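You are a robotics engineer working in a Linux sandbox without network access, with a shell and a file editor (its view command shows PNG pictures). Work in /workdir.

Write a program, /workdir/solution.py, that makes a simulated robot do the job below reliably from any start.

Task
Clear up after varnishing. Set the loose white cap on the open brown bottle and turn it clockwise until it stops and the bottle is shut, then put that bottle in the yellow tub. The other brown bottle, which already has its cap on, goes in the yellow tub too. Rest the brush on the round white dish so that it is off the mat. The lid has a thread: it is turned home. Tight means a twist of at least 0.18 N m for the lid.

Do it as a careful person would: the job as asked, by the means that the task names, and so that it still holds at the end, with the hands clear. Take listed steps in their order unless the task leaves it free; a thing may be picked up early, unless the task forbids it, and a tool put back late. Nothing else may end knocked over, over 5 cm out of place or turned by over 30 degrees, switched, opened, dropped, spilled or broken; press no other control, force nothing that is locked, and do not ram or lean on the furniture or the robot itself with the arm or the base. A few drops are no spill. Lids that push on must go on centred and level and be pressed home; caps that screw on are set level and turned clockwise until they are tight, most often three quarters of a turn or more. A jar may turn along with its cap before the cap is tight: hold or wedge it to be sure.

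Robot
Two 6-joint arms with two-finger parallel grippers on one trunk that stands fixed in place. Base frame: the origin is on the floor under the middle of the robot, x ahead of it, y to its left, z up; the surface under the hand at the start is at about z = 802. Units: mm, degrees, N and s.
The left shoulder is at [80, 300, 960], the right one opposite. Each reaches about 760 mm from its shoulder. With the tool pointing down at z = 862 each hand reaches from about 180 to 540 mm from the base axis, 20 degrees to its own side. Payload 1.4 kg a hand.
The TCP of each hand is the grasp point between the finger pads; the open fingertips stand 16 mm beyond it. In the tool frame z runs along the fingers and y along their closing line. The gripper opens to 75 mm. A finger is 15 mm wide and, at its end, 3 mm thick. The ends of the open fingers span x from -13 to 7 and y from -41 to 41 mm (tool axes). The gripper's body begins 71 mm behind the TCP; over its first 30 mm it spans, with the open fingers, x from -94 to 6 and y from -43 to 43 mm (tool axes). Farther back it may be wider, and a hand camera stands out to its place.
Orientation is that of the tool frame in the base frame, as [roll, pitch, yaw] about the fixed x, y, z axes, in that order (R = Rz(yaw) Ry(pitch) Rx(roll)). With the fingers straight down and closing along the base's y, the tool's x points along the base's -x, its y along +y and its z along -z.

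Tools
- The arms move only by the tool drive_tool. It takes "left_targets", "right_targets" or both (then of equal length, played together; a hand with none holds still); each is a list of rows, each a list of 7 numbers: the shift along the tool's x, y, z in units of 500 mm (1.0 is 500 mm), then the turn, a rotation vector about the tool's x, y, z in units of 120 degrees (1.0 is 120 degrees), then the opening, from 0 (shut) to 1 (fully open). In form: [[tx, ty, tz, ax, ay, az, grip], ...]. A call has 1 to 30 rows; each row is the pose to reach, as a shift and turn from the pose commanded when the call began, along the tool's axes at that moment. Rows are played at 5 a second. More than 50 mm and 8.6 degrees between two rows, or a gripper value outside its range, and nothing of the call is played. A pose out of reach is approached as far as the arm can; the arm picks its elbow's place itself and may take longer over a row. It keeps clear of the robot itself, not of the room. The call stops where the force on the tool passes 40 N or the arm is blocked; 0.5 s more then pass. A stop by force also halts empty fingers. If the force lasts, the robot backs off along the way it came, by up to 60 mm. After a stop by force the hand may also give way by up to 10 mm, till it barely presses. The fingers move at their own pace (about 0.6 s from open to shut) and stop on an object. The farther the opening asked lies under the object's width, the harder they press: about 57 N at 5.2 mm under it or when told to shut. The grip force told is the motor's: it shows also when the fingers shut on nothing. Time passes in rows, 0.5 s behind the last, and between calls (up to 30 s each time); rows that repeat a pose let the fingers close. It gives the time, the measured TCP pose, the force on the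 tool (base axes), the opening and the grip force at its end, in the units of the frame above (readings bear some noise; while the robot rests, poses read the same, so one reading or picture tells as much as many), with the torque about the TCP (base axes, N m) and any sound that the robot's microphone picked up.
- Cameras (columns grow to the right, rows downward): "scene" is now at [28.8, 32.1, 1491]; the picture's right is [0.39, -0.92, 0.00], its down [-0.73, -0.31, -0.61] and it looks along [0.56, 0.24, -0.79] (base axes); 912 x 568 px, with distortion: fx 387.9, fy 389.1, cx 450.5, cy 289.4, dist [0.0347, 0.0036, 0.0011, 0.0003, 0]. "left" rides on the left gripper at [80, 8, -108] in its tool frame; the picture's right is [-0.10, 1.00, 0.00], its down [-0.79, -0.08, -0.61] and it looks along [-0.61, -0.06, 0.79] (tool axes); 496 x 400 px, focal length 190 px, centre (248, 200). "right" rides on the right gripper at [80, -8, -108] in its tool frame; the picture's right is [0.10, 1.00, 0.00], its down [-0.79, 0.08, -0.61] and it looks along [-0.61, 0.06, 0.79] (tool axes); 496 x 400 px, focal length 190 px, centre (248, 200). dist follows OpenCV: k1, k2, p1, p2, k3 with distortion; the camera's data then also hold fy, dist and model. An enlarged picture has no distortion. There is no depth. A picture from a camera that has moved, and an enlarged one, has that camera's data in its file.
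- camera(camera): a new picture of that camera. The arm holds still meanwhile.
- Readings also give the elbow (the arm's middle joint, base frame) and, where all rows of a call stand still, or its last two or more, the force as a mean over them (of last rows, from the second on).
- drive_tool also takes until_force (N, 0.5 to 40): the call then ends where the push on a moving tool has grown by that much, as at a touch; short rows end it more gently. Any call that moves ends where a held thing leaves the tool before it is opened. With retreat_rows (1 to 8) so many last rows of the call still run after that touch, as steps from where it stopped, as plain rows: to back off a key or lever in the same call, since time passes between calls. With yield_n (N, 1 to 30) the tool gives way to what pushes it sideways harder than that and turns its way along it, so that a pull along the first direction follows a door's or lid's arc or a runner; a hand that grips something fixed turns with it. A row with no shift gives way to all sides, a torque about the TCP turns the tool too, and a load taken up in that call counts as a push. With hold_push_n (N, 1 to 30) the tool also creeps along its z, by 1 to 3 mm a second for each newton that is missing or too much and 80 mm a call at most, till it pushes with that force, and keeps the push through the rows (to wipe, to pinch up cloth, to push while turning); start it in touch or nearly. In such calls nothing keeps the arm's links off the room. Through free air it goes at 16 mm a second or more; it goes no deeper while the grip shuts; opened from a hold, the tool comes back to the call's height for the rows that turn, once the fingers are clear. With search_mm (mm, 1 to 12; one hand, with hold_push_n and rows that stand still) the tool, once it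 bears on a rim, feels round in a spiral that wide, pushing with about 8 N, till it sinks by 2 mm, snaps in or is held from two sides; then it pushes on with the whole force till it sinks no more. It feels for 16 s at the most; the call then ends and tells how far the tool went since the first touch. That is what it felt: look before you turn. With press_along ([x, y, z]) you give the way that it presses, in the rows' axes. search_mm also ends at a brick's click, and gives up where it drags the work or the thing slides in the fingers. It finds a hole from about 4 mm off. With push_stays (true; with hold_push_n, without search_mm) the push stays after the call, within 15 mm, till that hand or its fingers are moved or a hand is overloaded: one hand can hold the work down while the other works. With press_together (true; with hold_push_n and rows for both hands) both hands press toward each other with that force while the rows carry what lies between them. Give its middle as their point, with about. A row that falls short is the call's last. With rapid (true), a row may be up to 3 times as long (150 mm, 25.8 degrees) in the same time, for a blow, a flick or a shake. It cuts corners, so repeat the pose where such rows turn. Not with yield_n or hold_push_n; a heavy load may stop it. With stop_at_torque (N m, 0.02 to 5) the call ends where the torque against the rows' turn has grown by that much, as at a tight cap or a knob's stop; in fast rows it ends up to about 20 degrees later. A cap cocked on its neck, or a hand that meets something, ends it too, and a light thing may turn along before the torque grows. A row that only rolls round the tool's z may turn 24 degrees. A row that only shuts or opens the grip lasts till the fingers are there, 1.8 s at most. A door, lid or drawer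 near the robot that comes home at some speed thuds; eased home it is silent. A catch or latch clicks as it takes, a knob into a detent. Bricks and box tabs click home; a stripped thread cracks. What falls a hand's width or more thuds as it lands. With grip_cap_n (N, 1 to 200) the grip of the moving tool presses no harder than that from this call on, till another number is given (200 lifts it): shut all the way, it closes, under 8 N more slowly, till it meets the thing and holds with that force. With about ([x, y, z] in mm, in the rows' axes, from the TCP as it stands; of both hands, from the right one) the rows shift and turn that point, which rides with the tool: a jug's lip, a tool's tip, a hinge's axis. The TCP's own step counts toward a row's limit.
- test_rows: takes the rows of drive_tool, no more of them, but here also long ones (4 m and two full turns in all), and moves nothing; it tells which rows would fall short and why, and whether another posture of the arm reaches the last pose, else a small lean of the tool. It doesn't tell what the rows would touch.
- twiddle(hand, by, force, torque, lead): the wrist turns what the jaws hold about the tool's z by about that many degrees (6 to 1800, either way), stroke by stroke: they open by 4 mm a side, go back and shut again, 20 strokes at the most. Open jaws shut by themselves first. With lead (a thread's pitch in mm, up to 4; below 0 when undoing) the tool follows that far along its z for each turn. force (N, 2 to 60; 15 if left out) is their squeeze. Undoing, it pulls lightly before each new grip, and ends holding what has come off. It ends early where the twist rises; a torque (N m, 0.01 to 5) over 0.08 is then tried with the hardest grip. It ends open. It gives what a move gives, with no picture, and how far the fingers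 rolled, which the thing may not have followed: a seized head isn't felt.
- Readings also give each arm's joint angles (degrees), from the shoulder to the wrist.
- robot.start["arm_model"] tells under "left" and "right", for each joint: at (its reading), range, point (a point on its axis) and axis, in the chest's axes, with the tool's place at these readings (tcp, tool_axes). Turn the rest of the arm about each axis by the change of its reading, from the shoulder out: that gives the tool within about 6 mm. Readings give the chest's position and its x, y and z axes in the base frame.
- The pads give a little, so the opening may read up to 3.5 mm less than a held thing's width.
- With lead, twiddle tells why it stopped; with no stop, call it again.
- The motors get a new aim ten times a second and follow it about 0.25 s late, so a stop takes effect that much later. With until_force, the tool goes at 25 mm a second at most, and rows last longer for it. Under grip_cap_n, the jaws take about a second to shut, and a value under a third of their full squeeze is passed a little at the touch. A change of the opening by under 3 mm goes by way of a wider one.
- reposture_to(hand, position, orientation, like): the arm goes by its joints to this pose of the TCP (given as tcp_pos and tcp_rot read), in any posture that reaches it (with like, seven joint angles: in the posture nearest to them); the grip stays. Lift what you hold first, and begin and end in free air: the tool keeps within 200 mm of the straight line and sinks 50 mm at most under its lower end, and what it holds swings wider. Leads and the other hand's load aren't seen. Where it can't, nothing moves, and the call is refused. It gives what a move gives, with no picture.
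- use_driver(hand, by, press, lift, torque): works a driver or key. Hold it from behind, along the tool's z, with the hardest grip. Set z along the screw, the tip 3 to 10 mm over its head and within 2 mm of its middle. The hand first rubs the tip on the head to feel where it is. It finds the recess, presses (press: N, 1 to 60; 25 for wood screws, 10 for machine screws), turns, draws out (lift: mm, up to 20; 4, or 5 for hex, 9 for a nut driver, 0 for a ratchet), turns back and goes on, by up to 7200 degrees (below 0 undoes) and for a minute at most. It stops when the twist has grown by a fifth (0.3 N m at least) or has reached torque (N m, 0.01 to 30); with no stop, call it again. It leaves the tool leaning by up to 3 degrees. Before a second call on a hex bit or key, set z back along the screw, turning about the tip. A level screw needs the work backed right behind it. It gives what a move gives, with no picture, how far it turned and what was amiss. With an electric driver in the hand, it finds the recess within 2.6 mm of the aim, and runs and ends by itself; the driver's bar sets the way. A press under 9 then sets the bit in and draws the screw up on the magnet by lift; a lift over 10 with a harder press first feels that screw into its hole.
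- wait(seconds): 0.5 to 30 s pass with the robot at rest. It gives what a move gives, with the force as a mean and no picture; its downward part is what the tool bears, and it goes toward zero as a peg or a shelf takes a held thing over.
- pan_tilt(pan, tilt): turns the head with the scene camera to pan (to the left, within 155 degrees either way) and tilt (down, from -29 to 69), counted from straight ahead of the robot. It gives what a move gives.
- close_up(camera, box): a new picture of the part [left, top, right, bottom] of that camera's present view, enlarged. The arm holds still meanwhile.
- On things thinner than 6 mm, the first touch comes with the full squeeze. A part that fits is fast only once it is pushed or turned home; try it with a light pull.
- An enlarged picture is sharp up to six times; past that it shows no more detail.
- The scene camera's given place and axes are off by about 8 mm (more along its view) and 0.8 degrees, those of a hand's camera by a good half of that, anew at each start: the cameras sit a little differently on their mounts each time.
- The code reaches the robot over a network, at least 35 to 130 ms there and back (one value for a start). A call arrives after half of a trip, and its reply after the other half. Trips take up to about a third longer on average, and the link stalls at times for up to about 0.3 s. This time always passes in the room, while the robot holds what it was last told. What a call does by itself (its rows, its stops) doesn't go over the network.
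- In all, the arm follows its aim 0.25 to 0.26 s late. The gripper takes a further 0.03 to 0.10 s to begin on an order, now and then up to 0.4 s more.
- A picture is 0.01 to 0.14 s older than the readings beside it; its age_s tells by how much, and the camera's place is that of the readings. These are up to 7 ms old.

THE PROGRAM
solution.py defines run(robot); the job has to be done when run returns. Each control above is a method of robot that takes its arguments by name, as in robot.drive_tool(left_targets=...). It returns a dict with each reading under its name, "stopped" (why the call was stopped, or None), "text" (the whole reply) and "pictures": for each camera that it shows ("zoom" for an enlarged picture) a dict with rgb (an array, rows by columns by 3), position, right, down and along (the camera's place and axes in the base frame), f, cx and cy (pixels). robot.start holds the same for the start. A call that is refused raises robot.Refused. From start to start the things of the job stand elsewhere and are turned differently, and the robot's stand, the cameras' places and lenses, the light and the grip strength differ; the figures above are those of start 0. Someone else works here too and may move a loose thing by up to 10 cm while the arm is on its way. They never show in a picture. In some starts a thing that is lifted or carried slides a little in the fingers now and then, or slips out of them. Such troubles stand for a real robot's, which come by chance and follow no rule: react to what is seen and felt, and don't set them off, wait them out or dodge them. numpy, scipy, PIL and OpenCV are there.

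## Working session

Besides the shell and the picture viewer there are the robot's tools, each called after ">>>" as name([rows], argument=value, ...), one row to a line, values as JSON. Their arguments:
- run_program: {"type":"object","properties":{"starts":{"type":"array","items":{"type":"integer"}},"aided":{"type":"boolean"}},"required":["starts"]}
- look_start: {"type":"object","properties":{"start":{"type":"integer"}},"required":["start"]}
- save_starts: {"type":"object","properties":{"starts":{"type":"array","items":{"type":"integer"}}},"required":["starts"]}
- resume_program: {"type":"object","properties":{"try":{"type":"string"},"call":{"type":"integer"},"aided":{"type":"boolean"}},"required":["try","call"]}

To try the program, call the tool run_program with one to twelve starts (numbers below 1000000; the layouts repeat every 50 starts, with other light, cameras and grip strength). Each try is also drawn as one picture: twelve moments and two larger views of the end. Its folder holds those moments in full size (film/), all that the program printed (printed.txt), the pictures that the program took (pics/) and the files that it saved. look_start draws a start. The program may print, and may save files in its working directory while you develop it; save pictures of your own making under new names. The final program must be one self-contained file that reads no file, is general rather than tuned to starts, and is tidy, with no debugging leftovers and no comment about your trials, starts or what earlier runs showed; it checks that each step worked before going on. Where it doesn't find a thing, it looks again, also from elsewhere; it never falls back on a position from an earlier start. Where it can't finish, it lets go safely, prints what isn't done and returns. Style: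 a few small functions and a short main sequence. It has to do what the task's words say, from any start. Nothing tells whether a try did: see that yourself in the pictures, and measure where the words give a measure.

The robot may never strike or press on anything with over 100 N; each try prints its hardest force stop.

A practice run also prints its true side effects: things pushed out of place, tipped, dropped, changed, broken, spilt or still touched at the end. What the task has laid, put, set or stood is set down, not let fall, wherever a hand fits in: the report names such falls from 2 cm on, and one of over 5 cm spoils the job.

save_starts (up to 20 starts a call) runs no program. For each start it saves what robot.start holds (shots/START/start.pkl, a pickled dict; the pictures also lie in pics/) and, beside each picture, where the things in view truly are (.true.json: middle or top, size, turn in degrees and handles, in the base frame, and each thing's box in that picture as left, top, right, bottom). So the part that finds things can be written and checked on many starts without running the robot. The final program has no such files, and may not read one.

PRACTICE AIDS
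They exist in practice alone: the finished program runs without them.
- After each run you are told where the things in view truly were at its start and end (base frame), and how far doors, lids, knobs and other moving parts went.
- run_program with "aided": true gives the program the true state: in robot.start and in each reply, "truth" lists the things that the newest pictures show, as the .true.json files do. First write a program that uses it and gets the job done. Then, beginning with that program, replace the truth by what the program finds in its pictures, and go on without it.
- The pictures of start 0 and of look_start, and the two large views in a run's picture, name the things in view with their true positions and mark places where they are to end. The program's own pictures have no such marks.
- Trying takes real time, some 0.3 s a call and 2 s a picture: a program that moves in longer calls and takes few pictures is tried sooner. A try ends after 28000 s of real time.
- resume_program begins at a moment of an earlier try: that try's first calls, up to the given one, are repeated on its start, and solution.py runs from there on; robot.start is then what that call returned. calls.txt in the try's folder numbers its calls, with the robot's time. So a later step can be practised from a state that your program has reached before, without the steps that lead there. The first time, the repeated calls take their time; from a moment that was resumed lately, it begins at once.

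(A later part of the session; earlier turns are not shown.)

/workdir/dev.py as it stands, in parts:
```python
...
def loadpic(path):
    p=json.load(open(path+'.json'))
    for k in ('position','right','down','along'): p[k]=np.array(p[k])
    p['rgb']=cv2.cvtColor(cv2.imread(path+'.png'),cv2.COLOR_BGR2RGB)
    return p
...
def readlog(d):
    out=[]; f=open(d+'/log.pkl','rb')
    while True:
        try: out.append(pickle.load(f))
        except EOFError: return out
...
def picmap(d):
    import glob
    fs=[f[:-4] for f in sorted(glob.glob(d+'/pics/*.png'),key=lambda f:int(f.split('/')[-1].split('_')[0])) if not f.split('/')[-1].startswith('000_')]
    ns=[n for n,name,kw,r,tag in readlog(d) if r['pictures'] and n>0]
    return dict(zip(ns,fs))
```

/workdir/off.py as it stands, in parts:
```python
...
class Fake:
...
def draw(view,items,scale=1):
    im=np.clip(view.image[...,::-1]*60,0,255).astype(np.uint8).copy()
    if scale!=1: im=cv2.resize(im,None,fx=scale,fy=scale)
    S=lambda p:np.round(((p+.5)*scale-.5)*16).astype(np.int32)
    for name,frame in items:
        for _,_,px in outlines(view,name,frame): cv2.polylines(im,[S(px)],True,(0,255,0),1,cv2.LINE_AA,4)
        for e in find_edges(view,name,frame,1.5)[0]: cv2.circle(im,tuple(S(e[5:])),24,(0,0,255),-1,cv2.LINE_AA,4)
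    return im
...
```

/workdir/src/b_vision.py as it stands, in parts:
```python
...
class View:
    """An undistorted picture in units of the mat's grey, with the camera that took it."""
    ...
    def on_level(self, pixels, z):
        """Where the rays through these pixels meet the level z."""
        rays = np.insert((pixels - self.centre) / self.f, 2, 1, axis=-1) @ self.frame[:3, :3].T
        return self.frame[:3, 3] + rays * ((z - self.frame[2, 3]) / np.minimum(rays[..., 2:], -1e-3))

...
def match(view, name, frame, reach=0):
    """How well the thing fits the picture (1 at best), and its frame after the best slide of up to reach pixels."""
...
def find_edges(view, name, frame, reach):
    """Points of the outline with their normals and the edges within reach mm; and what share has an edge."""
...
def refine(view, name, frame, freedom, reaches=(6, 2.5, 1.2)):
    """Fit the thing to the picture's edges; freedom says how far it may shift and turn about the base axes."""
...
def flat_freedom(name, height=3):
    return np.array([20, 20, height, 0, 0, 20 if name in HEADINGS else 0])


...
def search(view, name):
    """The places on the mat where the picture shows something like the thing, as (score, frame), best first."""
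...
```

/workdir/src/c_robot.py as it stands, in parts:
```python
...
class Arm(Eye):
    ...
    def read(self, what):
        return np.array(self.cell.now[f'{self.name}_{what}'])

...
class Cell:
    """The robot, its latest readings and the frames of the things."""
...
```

View /workdir/runs/015_start5/film.png

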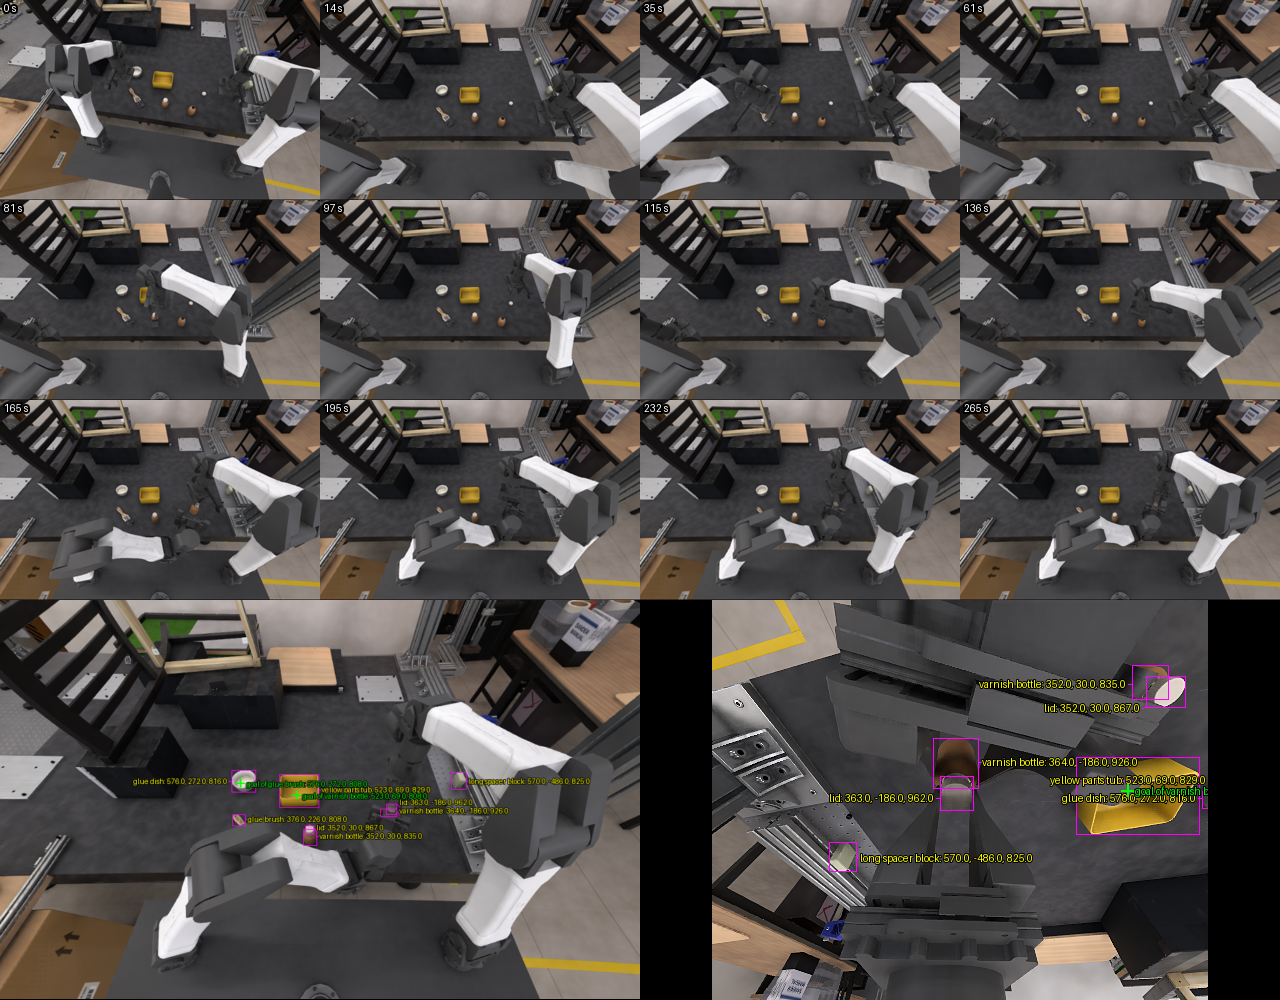

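```bash
cd /workdir && cat > t20.py <<'E'
exec(open('off.py').read())
L=dev.readlog('runs/015_start5')
for n,name,kw,r,tag in L[96:112]:
    if name=='drive_tool': print(n,list(kw),len(list(kw.values())[0]),r['left_tcp_pos'],r['left_tcp_rot'],r['left_joint angles'],r['left_elbow'],r['stopped'],[l for l in r['text'].split('\n') if not l.startswith(('left', 'right', 'chest', 'head', 'clock'))])
pm=dev.picmap('runs/015_start5')
ks=sorted(pm); print(ks[:12])
cell=Cell(Fake(L[0][3])); cell.now=L[ks[0]-1][3]
v=View(dev.loadpic(pm[ks[0]]),cell.head)
print([(round(s,2),f[:3,3]) for s,f in search(v,'tub')])
for px in ((130,432),(456,432),(700,432)): print(v.on_level(np.array(px),893))
c=View(dev.loadpic(pm[ks[1]]),cell.head)
f=search(v,'tub')[0][1]
for h in (0.3,3,20):
    g=refine(c,'tub',match(c,'tub',f,10)[1],flat_freedom('tub',h)); print(h,g[:3,3],match(c,'tub',g)[0],find_edges(c,'tub',g,1.5)[1])
    if h==0.3: im=draw(c,[('tub',g)])
cv2.imwrite('v/t.png',np.hstack([cv2.imread(pm[ks[0]]+'.png'),im]))
E
python3 t20.py
```

```text
96 ['left_targets'] 9 [289.5, -145.1, 944.4] [179.2, 84.1, 154.4] [77.6, 26.1, 0.0, 122.9, -49.4, 142.4, 7.6] [87.6, 167.4, 1196.4] None []
97 ['left_targets'] 14 [350.6, -175.8, 942.5] [178.9, 83.6, 154.3] [70.5, 34.0, 0.0, 109.7, -44.7, 135.5, 6.4] [116.2, 142.1, 1174.2] None []
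98 ['left_targets'] 14 [361.9, -181.0, 944.6] [-179.4, 83.9, 155.7] [69.3, 35.3, 0.0, 107.4, -44.1, 134.1, 6.0] [123.3, 140.7, 1175.3] None []
99 ['left_targets'] 1 [360.0, -181.8, 945.3] [-177.6, 84.1, 157.4] [69.5, 35.2, 0.0, 107.5, -44.5, 134.2, 6.0] [121.7, 138.4, 1177.9] None []
100 ['left_targets'] 1 [361.7, -181.1, 943.5] [-179.2, 83.9, 155.9] [69.3, 35.4, 0.0, 107.6, -44.4, 134.1, 6.1] [120.4, 137.1, 1176.6] None []
101 ['left_targets'] 1 [360.4, -181.4, 941.0] [179.1, 83.7, 154.2] [69.5, 35.6, 0.0, 107.6, -44.4, 134.2, 6.1] [122.1, 137.7, 1172.5] None []
102 ['left_targets'] 1 [360.8, -179.1, 937.8] [177.7, 83.5, 152.8] [69.3, 35.7, 0.0, 108.1, -44.8, 134.1, 6.1] [120.0, 135.2, 1174.4] None []
103 ['left_targets'] 1 [359.7, -179.5, 936.5] [175.9, 83.3, 150.9] [69.5, 35.8, 0.0, 108.2, -44.6, 134.1, 6.0] [120.0, 135.2, 1174.4] None []
104 ['left_targets'] 1 [360.6, -177.7, 934.5] [174.6, 83.1, 149.7] [69.3, 35.8, 0.0, 108.4, -44.6, 134.1, 6.0] [119.5, 137.2, 1173.4] None []
105 ['left_targets'] 1 [358.8, -178.2, 933.0] [173.6, 83.0, 148.6] [69.5, 35.9, 0.0, 108.5, -44.6, 134.1, 6.1] [120.5, 134.2, 1172.9] None []
106 ['left_targets'] 1 [359.7, -177.7, 933.0] [173.6, 83.0, 148.6] [69.4, 35.9, 0.0, 108.5, -44.6, 134.1, 6.0] [121.3, 134.5, 1175.6] None []
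107 ['left_targets'] 1 [359.7, -177.6, 932.9] [173.5, 82.9, 148.6] [69.4, 35.9, 0.0, 108.5, -44.6, 134.1, 6.0] [121.3, 134.5, 1175.6] None []
108 ['left_targets'] 1 [359.7, -177.6, 932.9] [173.5, 82.9, 148.6] [69.4, 35.9, 0.0, 108.5, -44.6, 134.1, 6.0] [121.3, 134.5, 1175.6] None []
109 ['left_targets'] 1 [359.7, -177.6, 932.8] [173.4, 82.9, 148.5] [69.4, 35.9, 0.0, 108.5, -44.6, 134.1, 6.0] [121.3, 134.5, 1175.6] None []
110 ['left_targets'] 1 [359.7, -177.6, 932.7] [173.4, 82.9, 148.5] [69.4, 35.9, 0.0, 108.5, -44.6, 134.1, 6.0] [121.3, 134.5, 1175.6] None []
111 ['left_targets'] 2 [359.1, -179.0, 933.2] [175.2, 83.1, 149.9] [69.4, 36.0, 0.0, 108.6, -45.1, 133.8, 6.0] [121.4, 133.4, 1174.4] None []
[8, 9, 10, 11, 12, 13, 14, 15, 18, 20, 22, 24]
[(np.float64(0.85), array([526.77,  57.03, 800.97]))]
[151.08 520.77 893.  ]
[151.82  -9.47 893.  ]
[ 152.38 -406.33  893.  ]
0.3 [526.47  57.19 800.92] 0.9238291470434328 0.5416666666666666
3 [528.49  57.4  798.26] 0.931510614205776 0.6458333333333334
20 [531.18  57.68 794.69] 0.9406746690351325 0.875Traceback (most recent call last):
  File "/workdir/t20.py", line 16, in <module>
    cv2.imwrite('v/t.png',np.hstack([cv2.imread(pm[ks[0]]+'.png'),im]))
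                          ~~~~~~~~~^^^^^^^^^^^^^^^^^^^^^^^^^^^^^^^^^^^
    return _nx.concatenate(arrs, 1, dtype=dtype, casting=casting)
           ~~~~~~~~~~~~~~~^^^^^^^^^^^^^^^^^^^^^^^^^^^^^^^^^^^^^^^
ValueError: all the input array dimensions except for the concatenation axis must match exactly, but along dimension 0, the array at index 0 has size 568 and the array at index 1 has size 572
```

View /workdir/v/t.png

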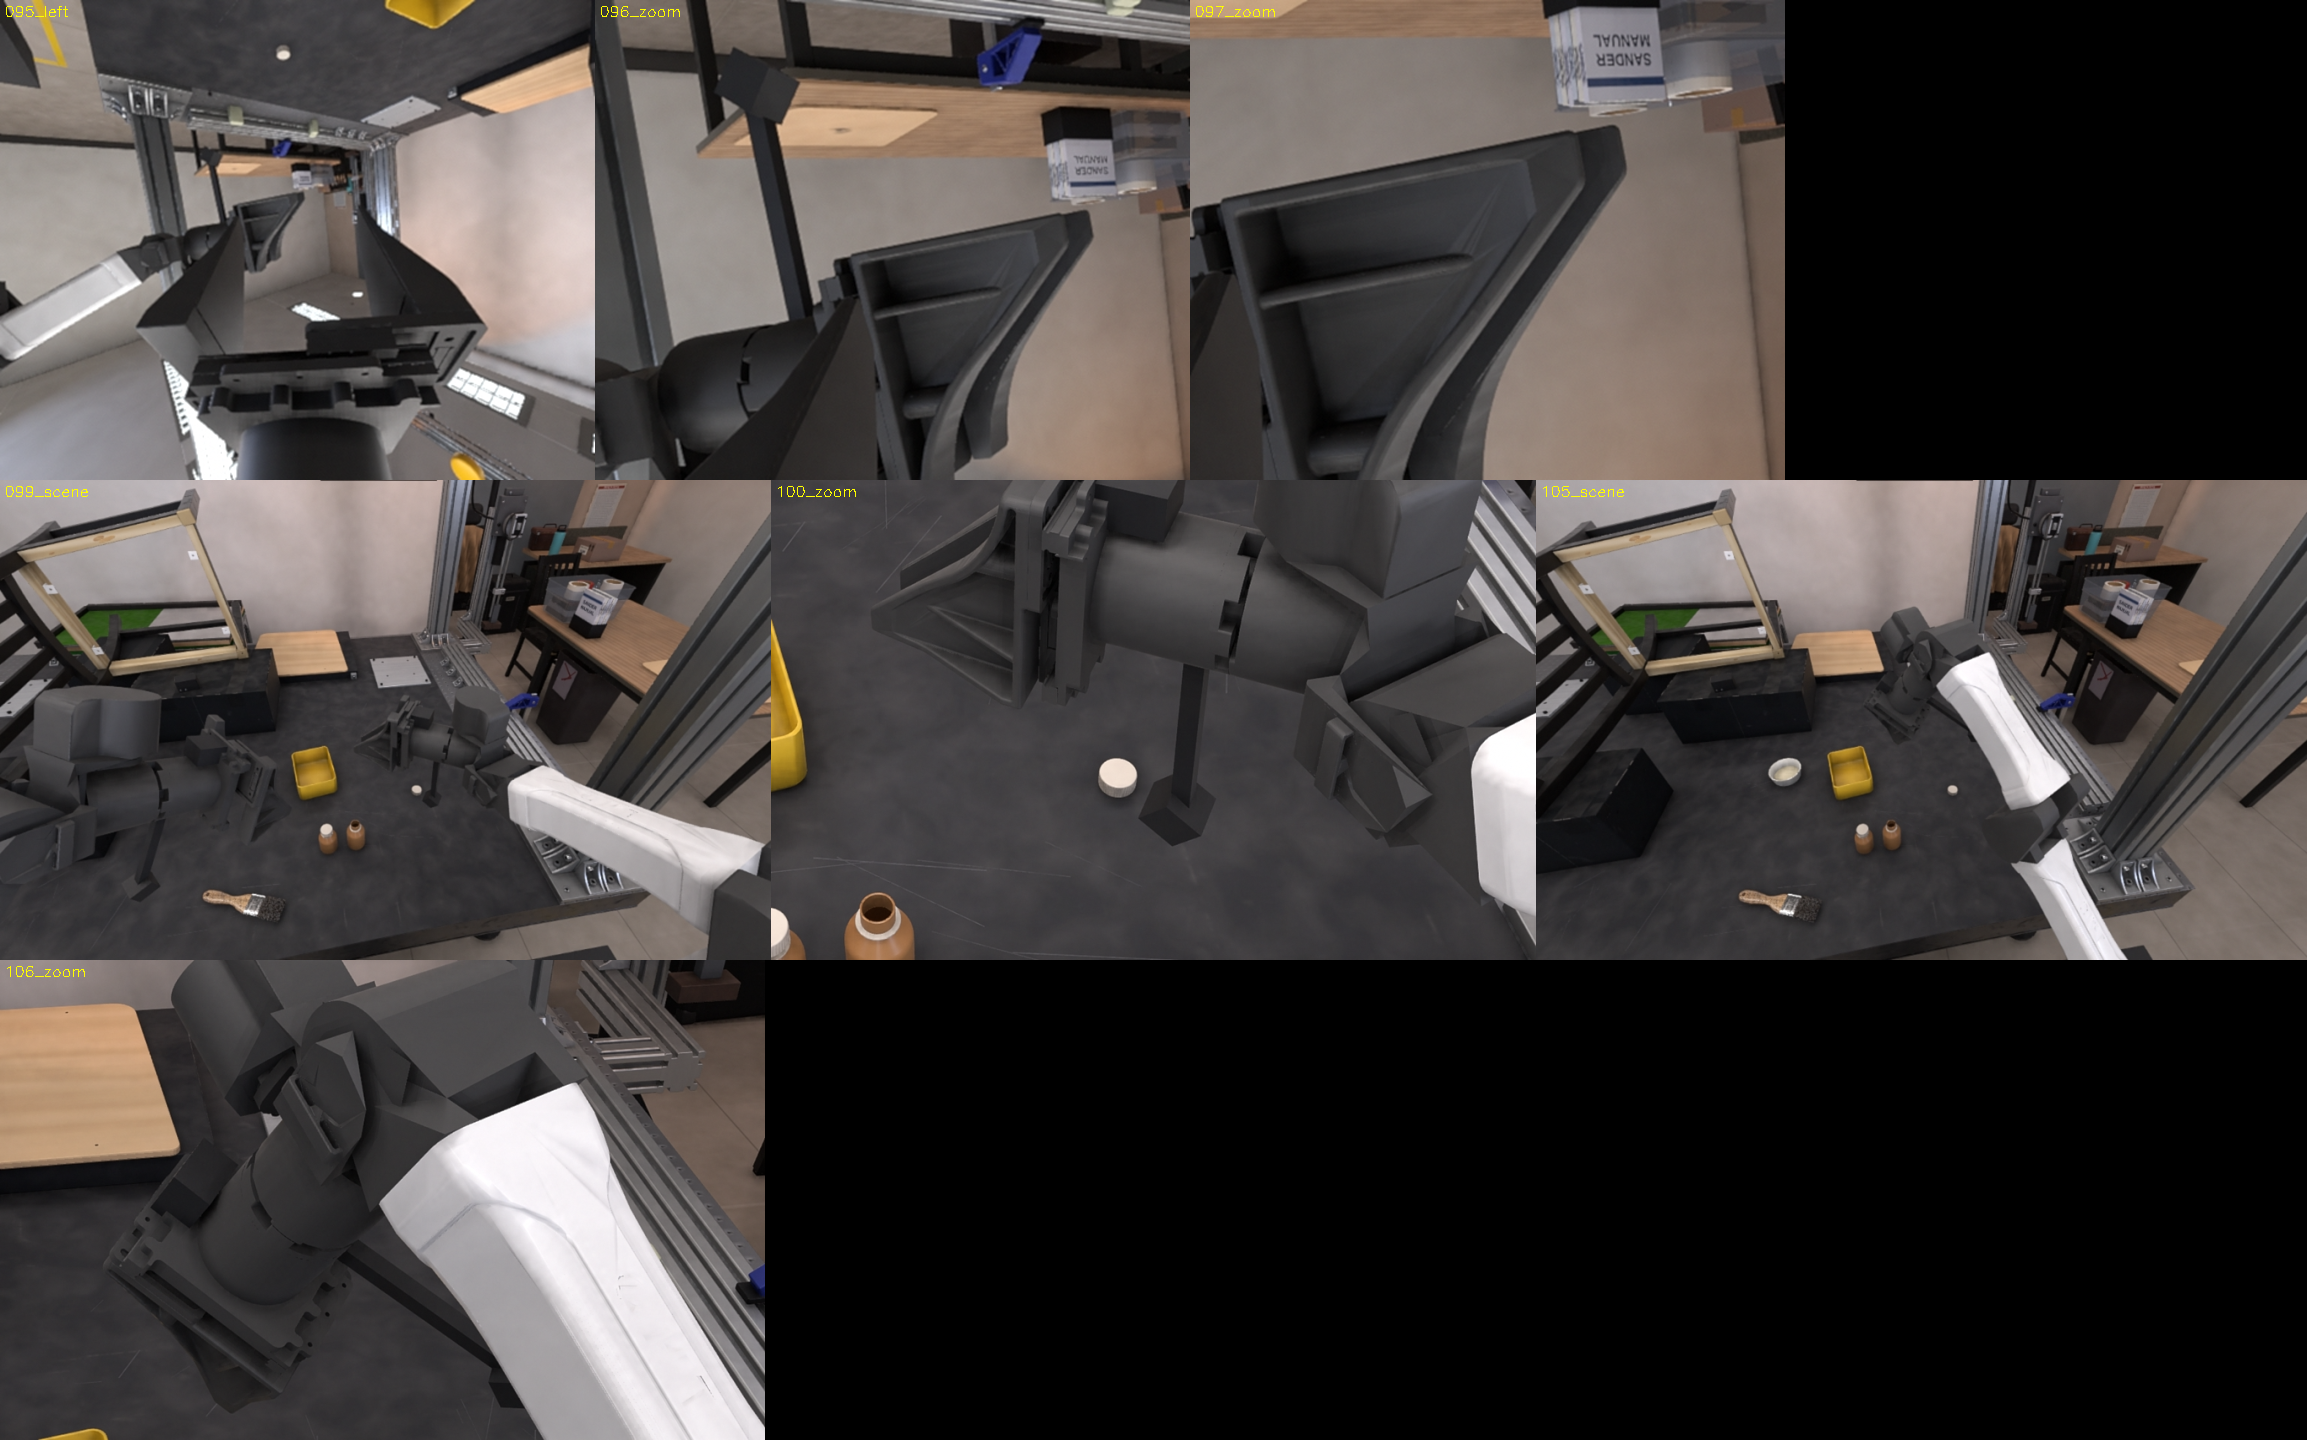

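```bash
cd /workdir && ls && cat build.sh && wc -l src/*.py && cat src/a_geometry.py src/b_vision.py
```

```text
__pycache__
build.sh
dev.py
exp
lib0.py
mont.py
off.py
pics
runs
shots
solution.py
src
start0
summ.py
summ2.py
t1.py
t10.py
t11.py
t12.py
t13.py
t14.py
t15.py
t16.py
t17.py
t18.py
t19.py
t2.py
t20.py
t3.py
t4.py
t5.py
t6.py
t7.py
t8.py
t9.py
v
vis0.py
#!/bin/bash
# build.sh [dev tail file]
cd /workdir
python3 - "$@" <<'P'
import glob,sys
parts=[open(f).read().rstrip('\n') for f in sorted(glob.glob('src/*.py'))]
parts+=[open(f).read().rstrip('\n') for f in sys.argv[1:]]
open('solution.py','w').write('\n\n\n'.join(parts)+'\n')
P
python3 -c "import ast;ast.parse(open('/workdir/solution.py').read())" && wc -l solution.py
  100 src/a_geometry.py
  257 src/b_vision.py
  205 src/c_robot.py
  134 src/d_sensing.py
  136 src/e_planning.py
  258 src/f_skills.py
 1090 total
"""Clear up after varnishing: cap the open bottle, put both bottles in the tub, rest the brush on the dish.

Lengths are in mm and angles in degrees. A frame is a 4 x 4 matrix in the base frame. A hand's pose is
[x, y, z, heading, tilt]: its closing line is level, and its fingers lean by tilt toward the heading.
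"""
import itertools

import cv2
import numpy as np
from numpy.linalg import inv, norm
from scipy.optimize import least_squares
from scipy.spatial.transform import Rotation

TABLE = 801.0


class Trouble(Exception):
    """A step did not work."""


# ---------------------------------------------------------------- frames

def shift(x, y=0.0, z=0.0):
    frame = np.eye(4)
    frame[:3, 3] = x, y, z
    return frame


def turn(axis, angle):
    c, s = np.cos(np.radians(angle)), np.sin(np.radians(angle))
    i, j = {'x': (1, 2), 'y': (2, 0), 'z': (0, 1)}[axis]
    frame = np.eye(4)
    frame[i, i], frame[i, j], frame[j, i], frame[j, j] = c, -s, s, c
    return frame


def nudge(change):
    """The frame of a shift (first three numbers) and a rotation vector (last three)."""
    frame = shift(*change[:3])
    frame[:3, :3] = cv2.Rodrigues(np.radians(change[3:]))[0]
    return frame


def as_change(frame):
    return np.r_[frame[:3, 3], Rotation.from_matrix(frame[:3, :3]).as_rotvec(degrees=True)]


def apply(frame, points):
    return np.asarray(points) @ frame[:3, :3].T + frame[:3, 3]


def bearing(vector):
    return np.degrees(np.arctan2(vector[1], vector[0]))


def wrap(angle):
    return (angle + 180) % 360 - 180


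def tool_frame(pose):
    return shift(*pose[:3]) @ turn('z', pose[3]) @ turn('y', 180 - pose[4])


def tool_pose(frame):
    heading = wrap(bearing(frame[:, 1]) - 90)
    fingers = (turn('z', -heading) @ frame)[:, 2]
    return np.array([*frame[:3, 3], heading, bearing([-fingers[2], fingers[0]])])


# ---------------------------------------------------------------- the arm's geometry

SHOULDER, UPPER_ARM, FOREARM, WRIST, HAND = 20.0, 264.0, 252.2, 73.9, (44.0, 0.0, 166.4)
JOINT_LOW = np.array([-145, -85, 3, -72, -86, -116])
JOINT_HIGH = np.array([145, 115, 159, 100, 86, 116])
JOINT_AXES = 'zyyyxz'
LINKS = [shift(SHOULDER), shift(0, 0, UPPER_ARM), shift(0, 0, FOREARM), shift(0, 0, WRIST), np.eye(4), shift(*HAND)]


def chain(base, joints):
    """The frames of the six joints and of the tool."""
    frames = [base]
    for axis, angle, link in zip(JOINT_AXES, joints, LINKS):
        frames.append(frames[-1] @ turn(axis, angle) @ link)
    return frames


def solve_joints(base, tool):
    """Joint angles for a tool frame; out of reach, the elbow comes out straight."""
    wrist = apply(tool, np.negative(HAND)) - base[:3, 3]
    swing = bearing(wrist)
    axes = turn('z', -swing) @ tool
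    pitch = np.arctan2(axes[0, 2], axes[2, 2]) % (2 * np.pi)
    out = np.hypot(*wrist[:2]) - SHOULDER - WRIST * np.sin(pitch)
    up = wrist[2] - WRIST * np.cos(pitch)
    elbow = np.arccos(np.clip((out ** 2 + up ** 2 - UPPER_ARM ** 2 - FOREARM ** 2) / (2 * UPPER_ARM * FOREARM), -1, 1))
    lift = np.arctan2(out, up) - np.arctan2(FOREARM * np.sin(elbow), UPPER_ARM + FOREARM * np.cos(elbow))
    rest = [lift, elbow, pitch - lift - elbow, -np.arcsin(axes[1, 2]), np.arctan2(axes[1, 0], axes[1, 1])]
    return np.array([swing, *np.degrees(rest)])


# ---------------------------------------------------------------- the things, as convex coloured parts

def lathe(*rings, core=(0.0, 0.0)):
    """Points of a solid given by (height, radius) rings, drawn round a rectangle of half-sizes core."""
    angles = (np.arange(48) + 0.5) * np.pi / 24
    circle = np.c_[np.cos(angles), np.sin(angles)]
    return np.vstack([np.c_[circle * radius + np.sign(circle) * core, np.full(48, height)] for height, radius in rings])


def slab(*stations):
    """Points of a flat piece given by (x, half-width) stations."""
    return np.array([(x, side * half, z) for x, half in stations for side in (-1, 1) for z in (4.0, 9.0)])


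def bottle_body(shoulder):
    return lathe((0, 18), (2, 19.9), (shoulder, 19.9), (shoulder + 3, 19.4), (shoulder + 6, 18.3), (shoulder + 15, 11.5))


def cap_body(foot):
    return lathe((foot, 12.9), (foot + 10, 12.9), (foot + 11, 12))


COLLAR = lathe((64, 13.2), (65.3, 13.2))
SHAPES = {
    'open bottle': [('brown', bottle_body(48)), ('white', COLLAR), ('brown', lathe((65.3, 10.3), (76, 10.3)))],
    'capped bottle': [('brown', bottle_body(48)), ('white', np.vstack([COLLAR, cap_body(69)]))],
    'other bottle': [('brown', bottle_body(41)), ('white', cap_body(61))],
    'cap': [('white', cap_body(0))],
    'tub': [('yellow', lathe((0, 5), (4.5, 12.1), (55, 12.8), core=(52, 37)))],
    'dish': [('white', lathe((0, 34), (4, 37), (28, 42), (29, 41)))],
    'brush': [('wood', slab((-85, 2), (-81, 7), (-72, 10), (-62, 11), (-50, 10), (-22, 7))),
              ('wood', slab((-22, 7), (-2, 14.5), (10, 17)))],
}
BULKS = {'open bottle': (0, 0, 20, 76), 'capped bottle': (0, 0, 20, 80), 'other bottle': (0, 0, 20, 72),
         'cap': (0, 0, 13, 11), 'tub': (52, 37, 13, 55), 'dish': (0, 0, 42, 29), 'brush': (75, 9, 10, 13)}
HEADINGS = {'tub': range(0, 180, 15), 'brush': range(0, 360, 12)}
CONTRAST = {'brown': (1, 0, -1), 'wood': (1, 0, -0.6), 'yellow': (0, 1, -1), 'white': (0, 0, 0.5)}


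def distance(points, name, frame):
    """About how far the points lie outside the thing."""
    long, wide, radius, height = BULKS[name]
    local = apply(inv(frame), points)
    aside = norm(np.maximum(np.abs(local[..., :2]) - (long, wide), 0), axis=-1) - radius
    if name == 'tub':
        aside = np.abs(aside + 2) - 2
    return np.maximum(aside, np.abs(local[..., 2] - height / 2) - height / 2)


def has_colour(colour, rgb):
    """Which of the values, given in units of the mat's grey, are of that colour."""
    r, g, b = np.moveaxis(rgb, -1, 0)
    if colour == 'white':
        return (b > 1.6) & (r < 1.35 * b)
    if colour == 'wood':
        return (r > 1.13 * b) & (r - b > 0.2) & (g < 1.8 * b)
    if colour == 'yellow':
        return (g > 2.3 * b) & (r < 1.45 * g) & (g - b > 0.3)
    return (r > 1.35 * b) & (r - b > 0.2) & (r > 1.12 * g) & ((g < 2.3 * b) | (r > 1.45 * g))


# ---------------------------------------------------------------- pictures

def camera_frame(picture):
    frame = shift(*picture['position'])
    frame[:3, :3] = np.c_[picture['right'], picture['down'], picture['along']]
    return frame


class View:
    """An undistorted picture in units of the mat's grey, with the camera that took it."""

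    def __init__(self, picture, eye):
        self.eye, self.given = eye, camera_frame(picture)
        self.frame = eye.true_frame(self.given)
        self.f = np.array([picture['f'], picture.get('fy', picture['f'])])
        self.centre = np.array([picture['cx'], picture['cy']]) - 0.5
        image = np.asarray(picture['rgb'], np.float32)
        if 'dist' in picture:
            lens = np.array([[self.f[0], 0, self.centre[0]], [0, self.f[1], self.centre[1]], [0, 0, 1]])
            image = cv2.undistort(image, lens, np.array(picture['dist'], float))
        self.size = np.array(image.shape[1::-1])
        image = cv2.GaussianBlur(image, (0, 0), 0.6)
        self.image = image / self.mat_grey(image)
        self.masks = {colour: has_colour(colour, self.image).astype(np.float32) for colour in CONTRAST}

    def mat_grey(self, image):
        pixels = np.mgrid[0:self.size[0]:4, 0:self.size[1]:4].reshape(2, -1).T
        values = image[pixels[:, 1], pixels[:, 0]] + 0.5
        plain = values.max(1) < 1.4 * values.min(1)
        on_mat = plain & in_work_area(self.on_level(pixels, TABLE))
        values = values[on_mat] if on_mat.sum() > 100 else values
        return np.median(values[values[:, 1] < 2.2 * np.percentile(values[:, 1], 35)], axis=0)

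    def project(self, points, frame=None):
        local = apply(inv(self.frame if frame is None else frame), points)
        return local[..., :2] / np.maximum(local[..., 2:], 1.0) * self.f + self.centre

    def on_level(self, pixels, z):
        """Where the rays through these pixels meet the level z."""
        rays = np.insert((pixels - self.centre) / self.f, 2, 1, axis=-1) @ self.frame[:3, :3].T
        return self.frame[:3, 3] + rays * ((z - self.frame[2, 3]) / np.minimum(rays[..., 2:], -1e-3))

    def sample(self, pixels):
        return cv2.remap(self.image, pixels.astype(np.float32), None, cv2.INTER_LINEAR, borderMode=cv2.BORDER_REPLICATE)

    def holds(self, pixels, margin=0):
        return np.all((pixels >= margin) & (pixels < self.size - margin), axis=-1)

    def scale(self, point):
        """Pixels per mm at that point."""
        return self.f[0] / max(apply(inv(self.frame), point)[2], 30.0)


def in_work_area(points):
    return (points[..., 0] > 190) & (points[..., 0] < 900) & (np.abs(points[..., 1]) < 570)


def skin(name, frame):
    return apply(frame, np.vstack([part for _, part in SHAPES[name]]))


def middle(name, frame):
    points = skin(name, np.eye(4))
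    return apply(frame, (points.min(0) + points.max(0)) / 2)


def outlines(view, name, frame):
    """For each part its colour, and the corners of its outline in the thing's frame and in the picture."""
    found = []
    for colour, points in SHAPES[name]:
        pixels = view.project(apply(frame, points))
        hull = cv2.convexHull(pixels.astype(np.float32), returnPoints=False).ravel()
        found.append((colour, points[hull], pixels[hull]))
    return found


def match(view, name, frame, reach=0):
    """How well the thing fits the picture (1 at best), and its frame after the best slide of up to reach pixels."""
    parts = outlines(view, name, frame)
    centre = middle(name, frame)
    band = max(2, int(5 * view.scale(centre)))
    corners = np.vstack([pixels for _, _, pixels in parts])
    low = np.floor(corners.min(0)).astype(int) - band
    size = np.ceil(corners.max(0)).astype(int) + band - low
    if np.any(size > 2 * view.size):
        return -1.0, frame
    colours = sorted({colour for colour, _, _ in parts})
    drawn = np.zeros(size[::-1], np.uint8)
    for colour, _, pixels in parts:
        cv2.fillConvexPoly(drawn, np.round((pixels - low) * 16).astype(np.int32), colours.index(colour) + 1, shift=4)
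    around = (cv2.dilate(drawn, np.ones((2 * band - 1,) * 2, np.uint8)) > 0) & (drawn == 0)
    window = shift(*(reach - low))[:2, [0, 1, 3]]
    scores = 0
    for index, colour in enumerate(colours, 1):
        mask = cv2.warpAffine(view.masks[colour], window, tuple(size + 2 * reach), flags=cv2.INTER_NEAREST)
        wanted = np.where(drawn == index, 1.0, np.where(around | (drawn > 0), -0.6, 0.0)).astype(np.float32)
        scores = scores + cv2.matchTemplate(mask, wanted, cv2.TM_CCORR)
    _, best, _, place = cv2.minMaxLoc(scores)
    if reach:
        frame = shift(*view.on_level(view.project(centre) + place - reach, centre[2]) - centre) @ frame
    return best / np.count_nonzero(drawn), frame


def find_edges(view, name, frame, reach):
    """Points of the outline with their normals and the edges within reach mm; and what share has an edge."""
    parts = outlines(view, name, frame)
    reach = max(2.5, reach * view.scale(middle(name, frame)))
    steps = np.arange(-reach - 2, reach + 2.1, 0.5)
    found, count = [], 0
    for index, (colour, points, pixels) in enumerate(parts):
        sides = np.roll(pixels, -1, 0) - pixels
        ends = np.cumsum(norm(sides, axis=1))
        along = (np.arange(48) + 0.5) / 48 * ends[-1]
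        k = np.searchsorted(ends, along)
        part = 1 - ((ends[k] - along) / norm(sides[k], axis=1))[:, None]
        points = points[k] + part * (np.roll(points, -1, 0)[k] - points[k])
        pixels = view.project(apply(frame, points))
        normals = sides[k][:, ::-1] * (1, -1) / norm(sides[k], axis=1)[:, None]
        line = view.sample(pixels[:, None] + steps[:, None] * normals[:, None])
        level = line @ CONTRAST[colour]
        drop = (level[:, 2:-6] + level[:, 3:-5] - level[:, 5:-3] - level[:, 6:-2]) / 2
        inside = has_colour(colour, line[:, :-8]) | has_colour(colour, line[:, 1:-7])
        peak = (drop * inside * (1 - 0.4 * (steps[4:-4] / reach) ** 2)).argmax(1).clip(1, drop.shape[1] - 2)
        before, top, after = (drop[np.arange(48), peak + d] for d in (-1, 0, 1))
        offset = steps[4 + peak] + 0.25 * (before - after) / np.minimum(before - 2 * top + after, -1e-6)
        shown = view.holds(pixels, 3)
        for _, _, cover in parts[index + 1:]:
            shown &= [cv2.pointPolygonTest(cover.astype(np.float32), tuple(pixel), True) < -1 for pixel in pixels]
        good = shown & (top > 0.08) & (top >= np.maximum(before, after)) & inside[np.arange(48), peak]
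        found.append(np.c_[points, normals, pixels + offset[:, None] * normals][good])
        count += shown.sum()
    return np.vstack(found), sum(map(len, found)) / max(count, 1)


def edge_gaps(view, edges, frame, camera=None):
    """How far, in pixels, the thing's outline lies outside the edges that were found."""
    return np.sum((view.project(apply(frame, edges[:, :3]), camera) - edges[:, 5:]) * edges[:, 3:5], axis=1)


def refine(view, name, frame, freedom, reaches=(6, 2.5, 1.2)):
    """Fit the thing to the picture's edges; freedom says how far it may shift and turn about the base axes."""
    def moved(change):
        return shift(*centre) @ nudge(change[:6] * freedom) @ shift(*-centre) @ frame

    def misfit(change):
        swell = 0.3 * change[6] * view.scale(centre)
        return np.r_[soften((edge_gaps(view, edges, moved(change)) + swell) / noise), change]

    centre, change = middle(name, frame), np.zeros(7)
    for reach in reaches:
        edges, _ = find_edges(view, name, moved(change), reach)
        if len(edges) >= 8:
            noise = max(0.4, 0.15 * reach * view.scale(centre))
            change = least_squares(misfit, change, max_nfev=12).x
    return moved(change)


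def soften(errors):
    """Errors whose squares grow only slowly, so that stray edges count for little."""
    return np.sign(errors) * np.sqrt(np.log1p(errors ** 2))


def flat_freedom(name, height=3):
    return np.array([20, 20, height, 0, 0, 20 if name in HEADINGS else 0])


def quality(view, name, frame):
    """How well both the colours and the edges bear the thing out (1 at best)."""
    return min(match(view, name, frame)[0], find_edges(view, name, frame, 1.5)[1])


def search(view, name):
    """The places on the mat where the picture shows something like the thing, as (score, frame), best first."""
    mask = cv2.morphologyEx(view.masks[SHAPES[name][0][0]], cv2.MORPH_CLOSE, np.ones((3, 3))).astype(np.uint8)
    _, _, stats, centres = cv2.connectedComponentsWithStats(mask)
    found = []
    for (_, _, width, height, area), pixel in zip(stats[1:], centres[1:]):
        poses = [turn('z', heading) for heading in HEADINGS.get(name, [0])]
        point = view.on_level(pixel, TABLE + middle(name, poses[0])[2])
        frames = [shift(*point - middle(name, pose)) @ pose for pose in poses]
        expected = sum(cv2.contourArea(p.astype(np.float32)) for _, _, p in outlines(view, name, frames[0]))
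        if in_work_area(point) and 0.15 * expected < area < 12 * expected:
            _, frame = max((match(view, name, f, int(max(width, height) // 2)) for f in frames), key=lambda m: m[0])
            frame = refine(view, name, frame, flat_freedom(name, 0.3))
            found.append((quality(view, name, frame), frame))
    return sorted(found, key=lambda m: -m[0])


def spot(view, name, frame, reach, freedom=None):
    """The thing's frame as the view shows it within reach mm of the given one, or None."""
    centre = middle(name, frame)
    if not view.holds(view.project(centre), 5):
        return None
    _, frame = match(view, name, frame, int(reach * view.scale(centre)) + 1)
    frame = refine(view, name, frame, flat_freedom(name) if freedom is None else freedom)
    return frame if quality(view, name, frame) > 0.5 else None
```

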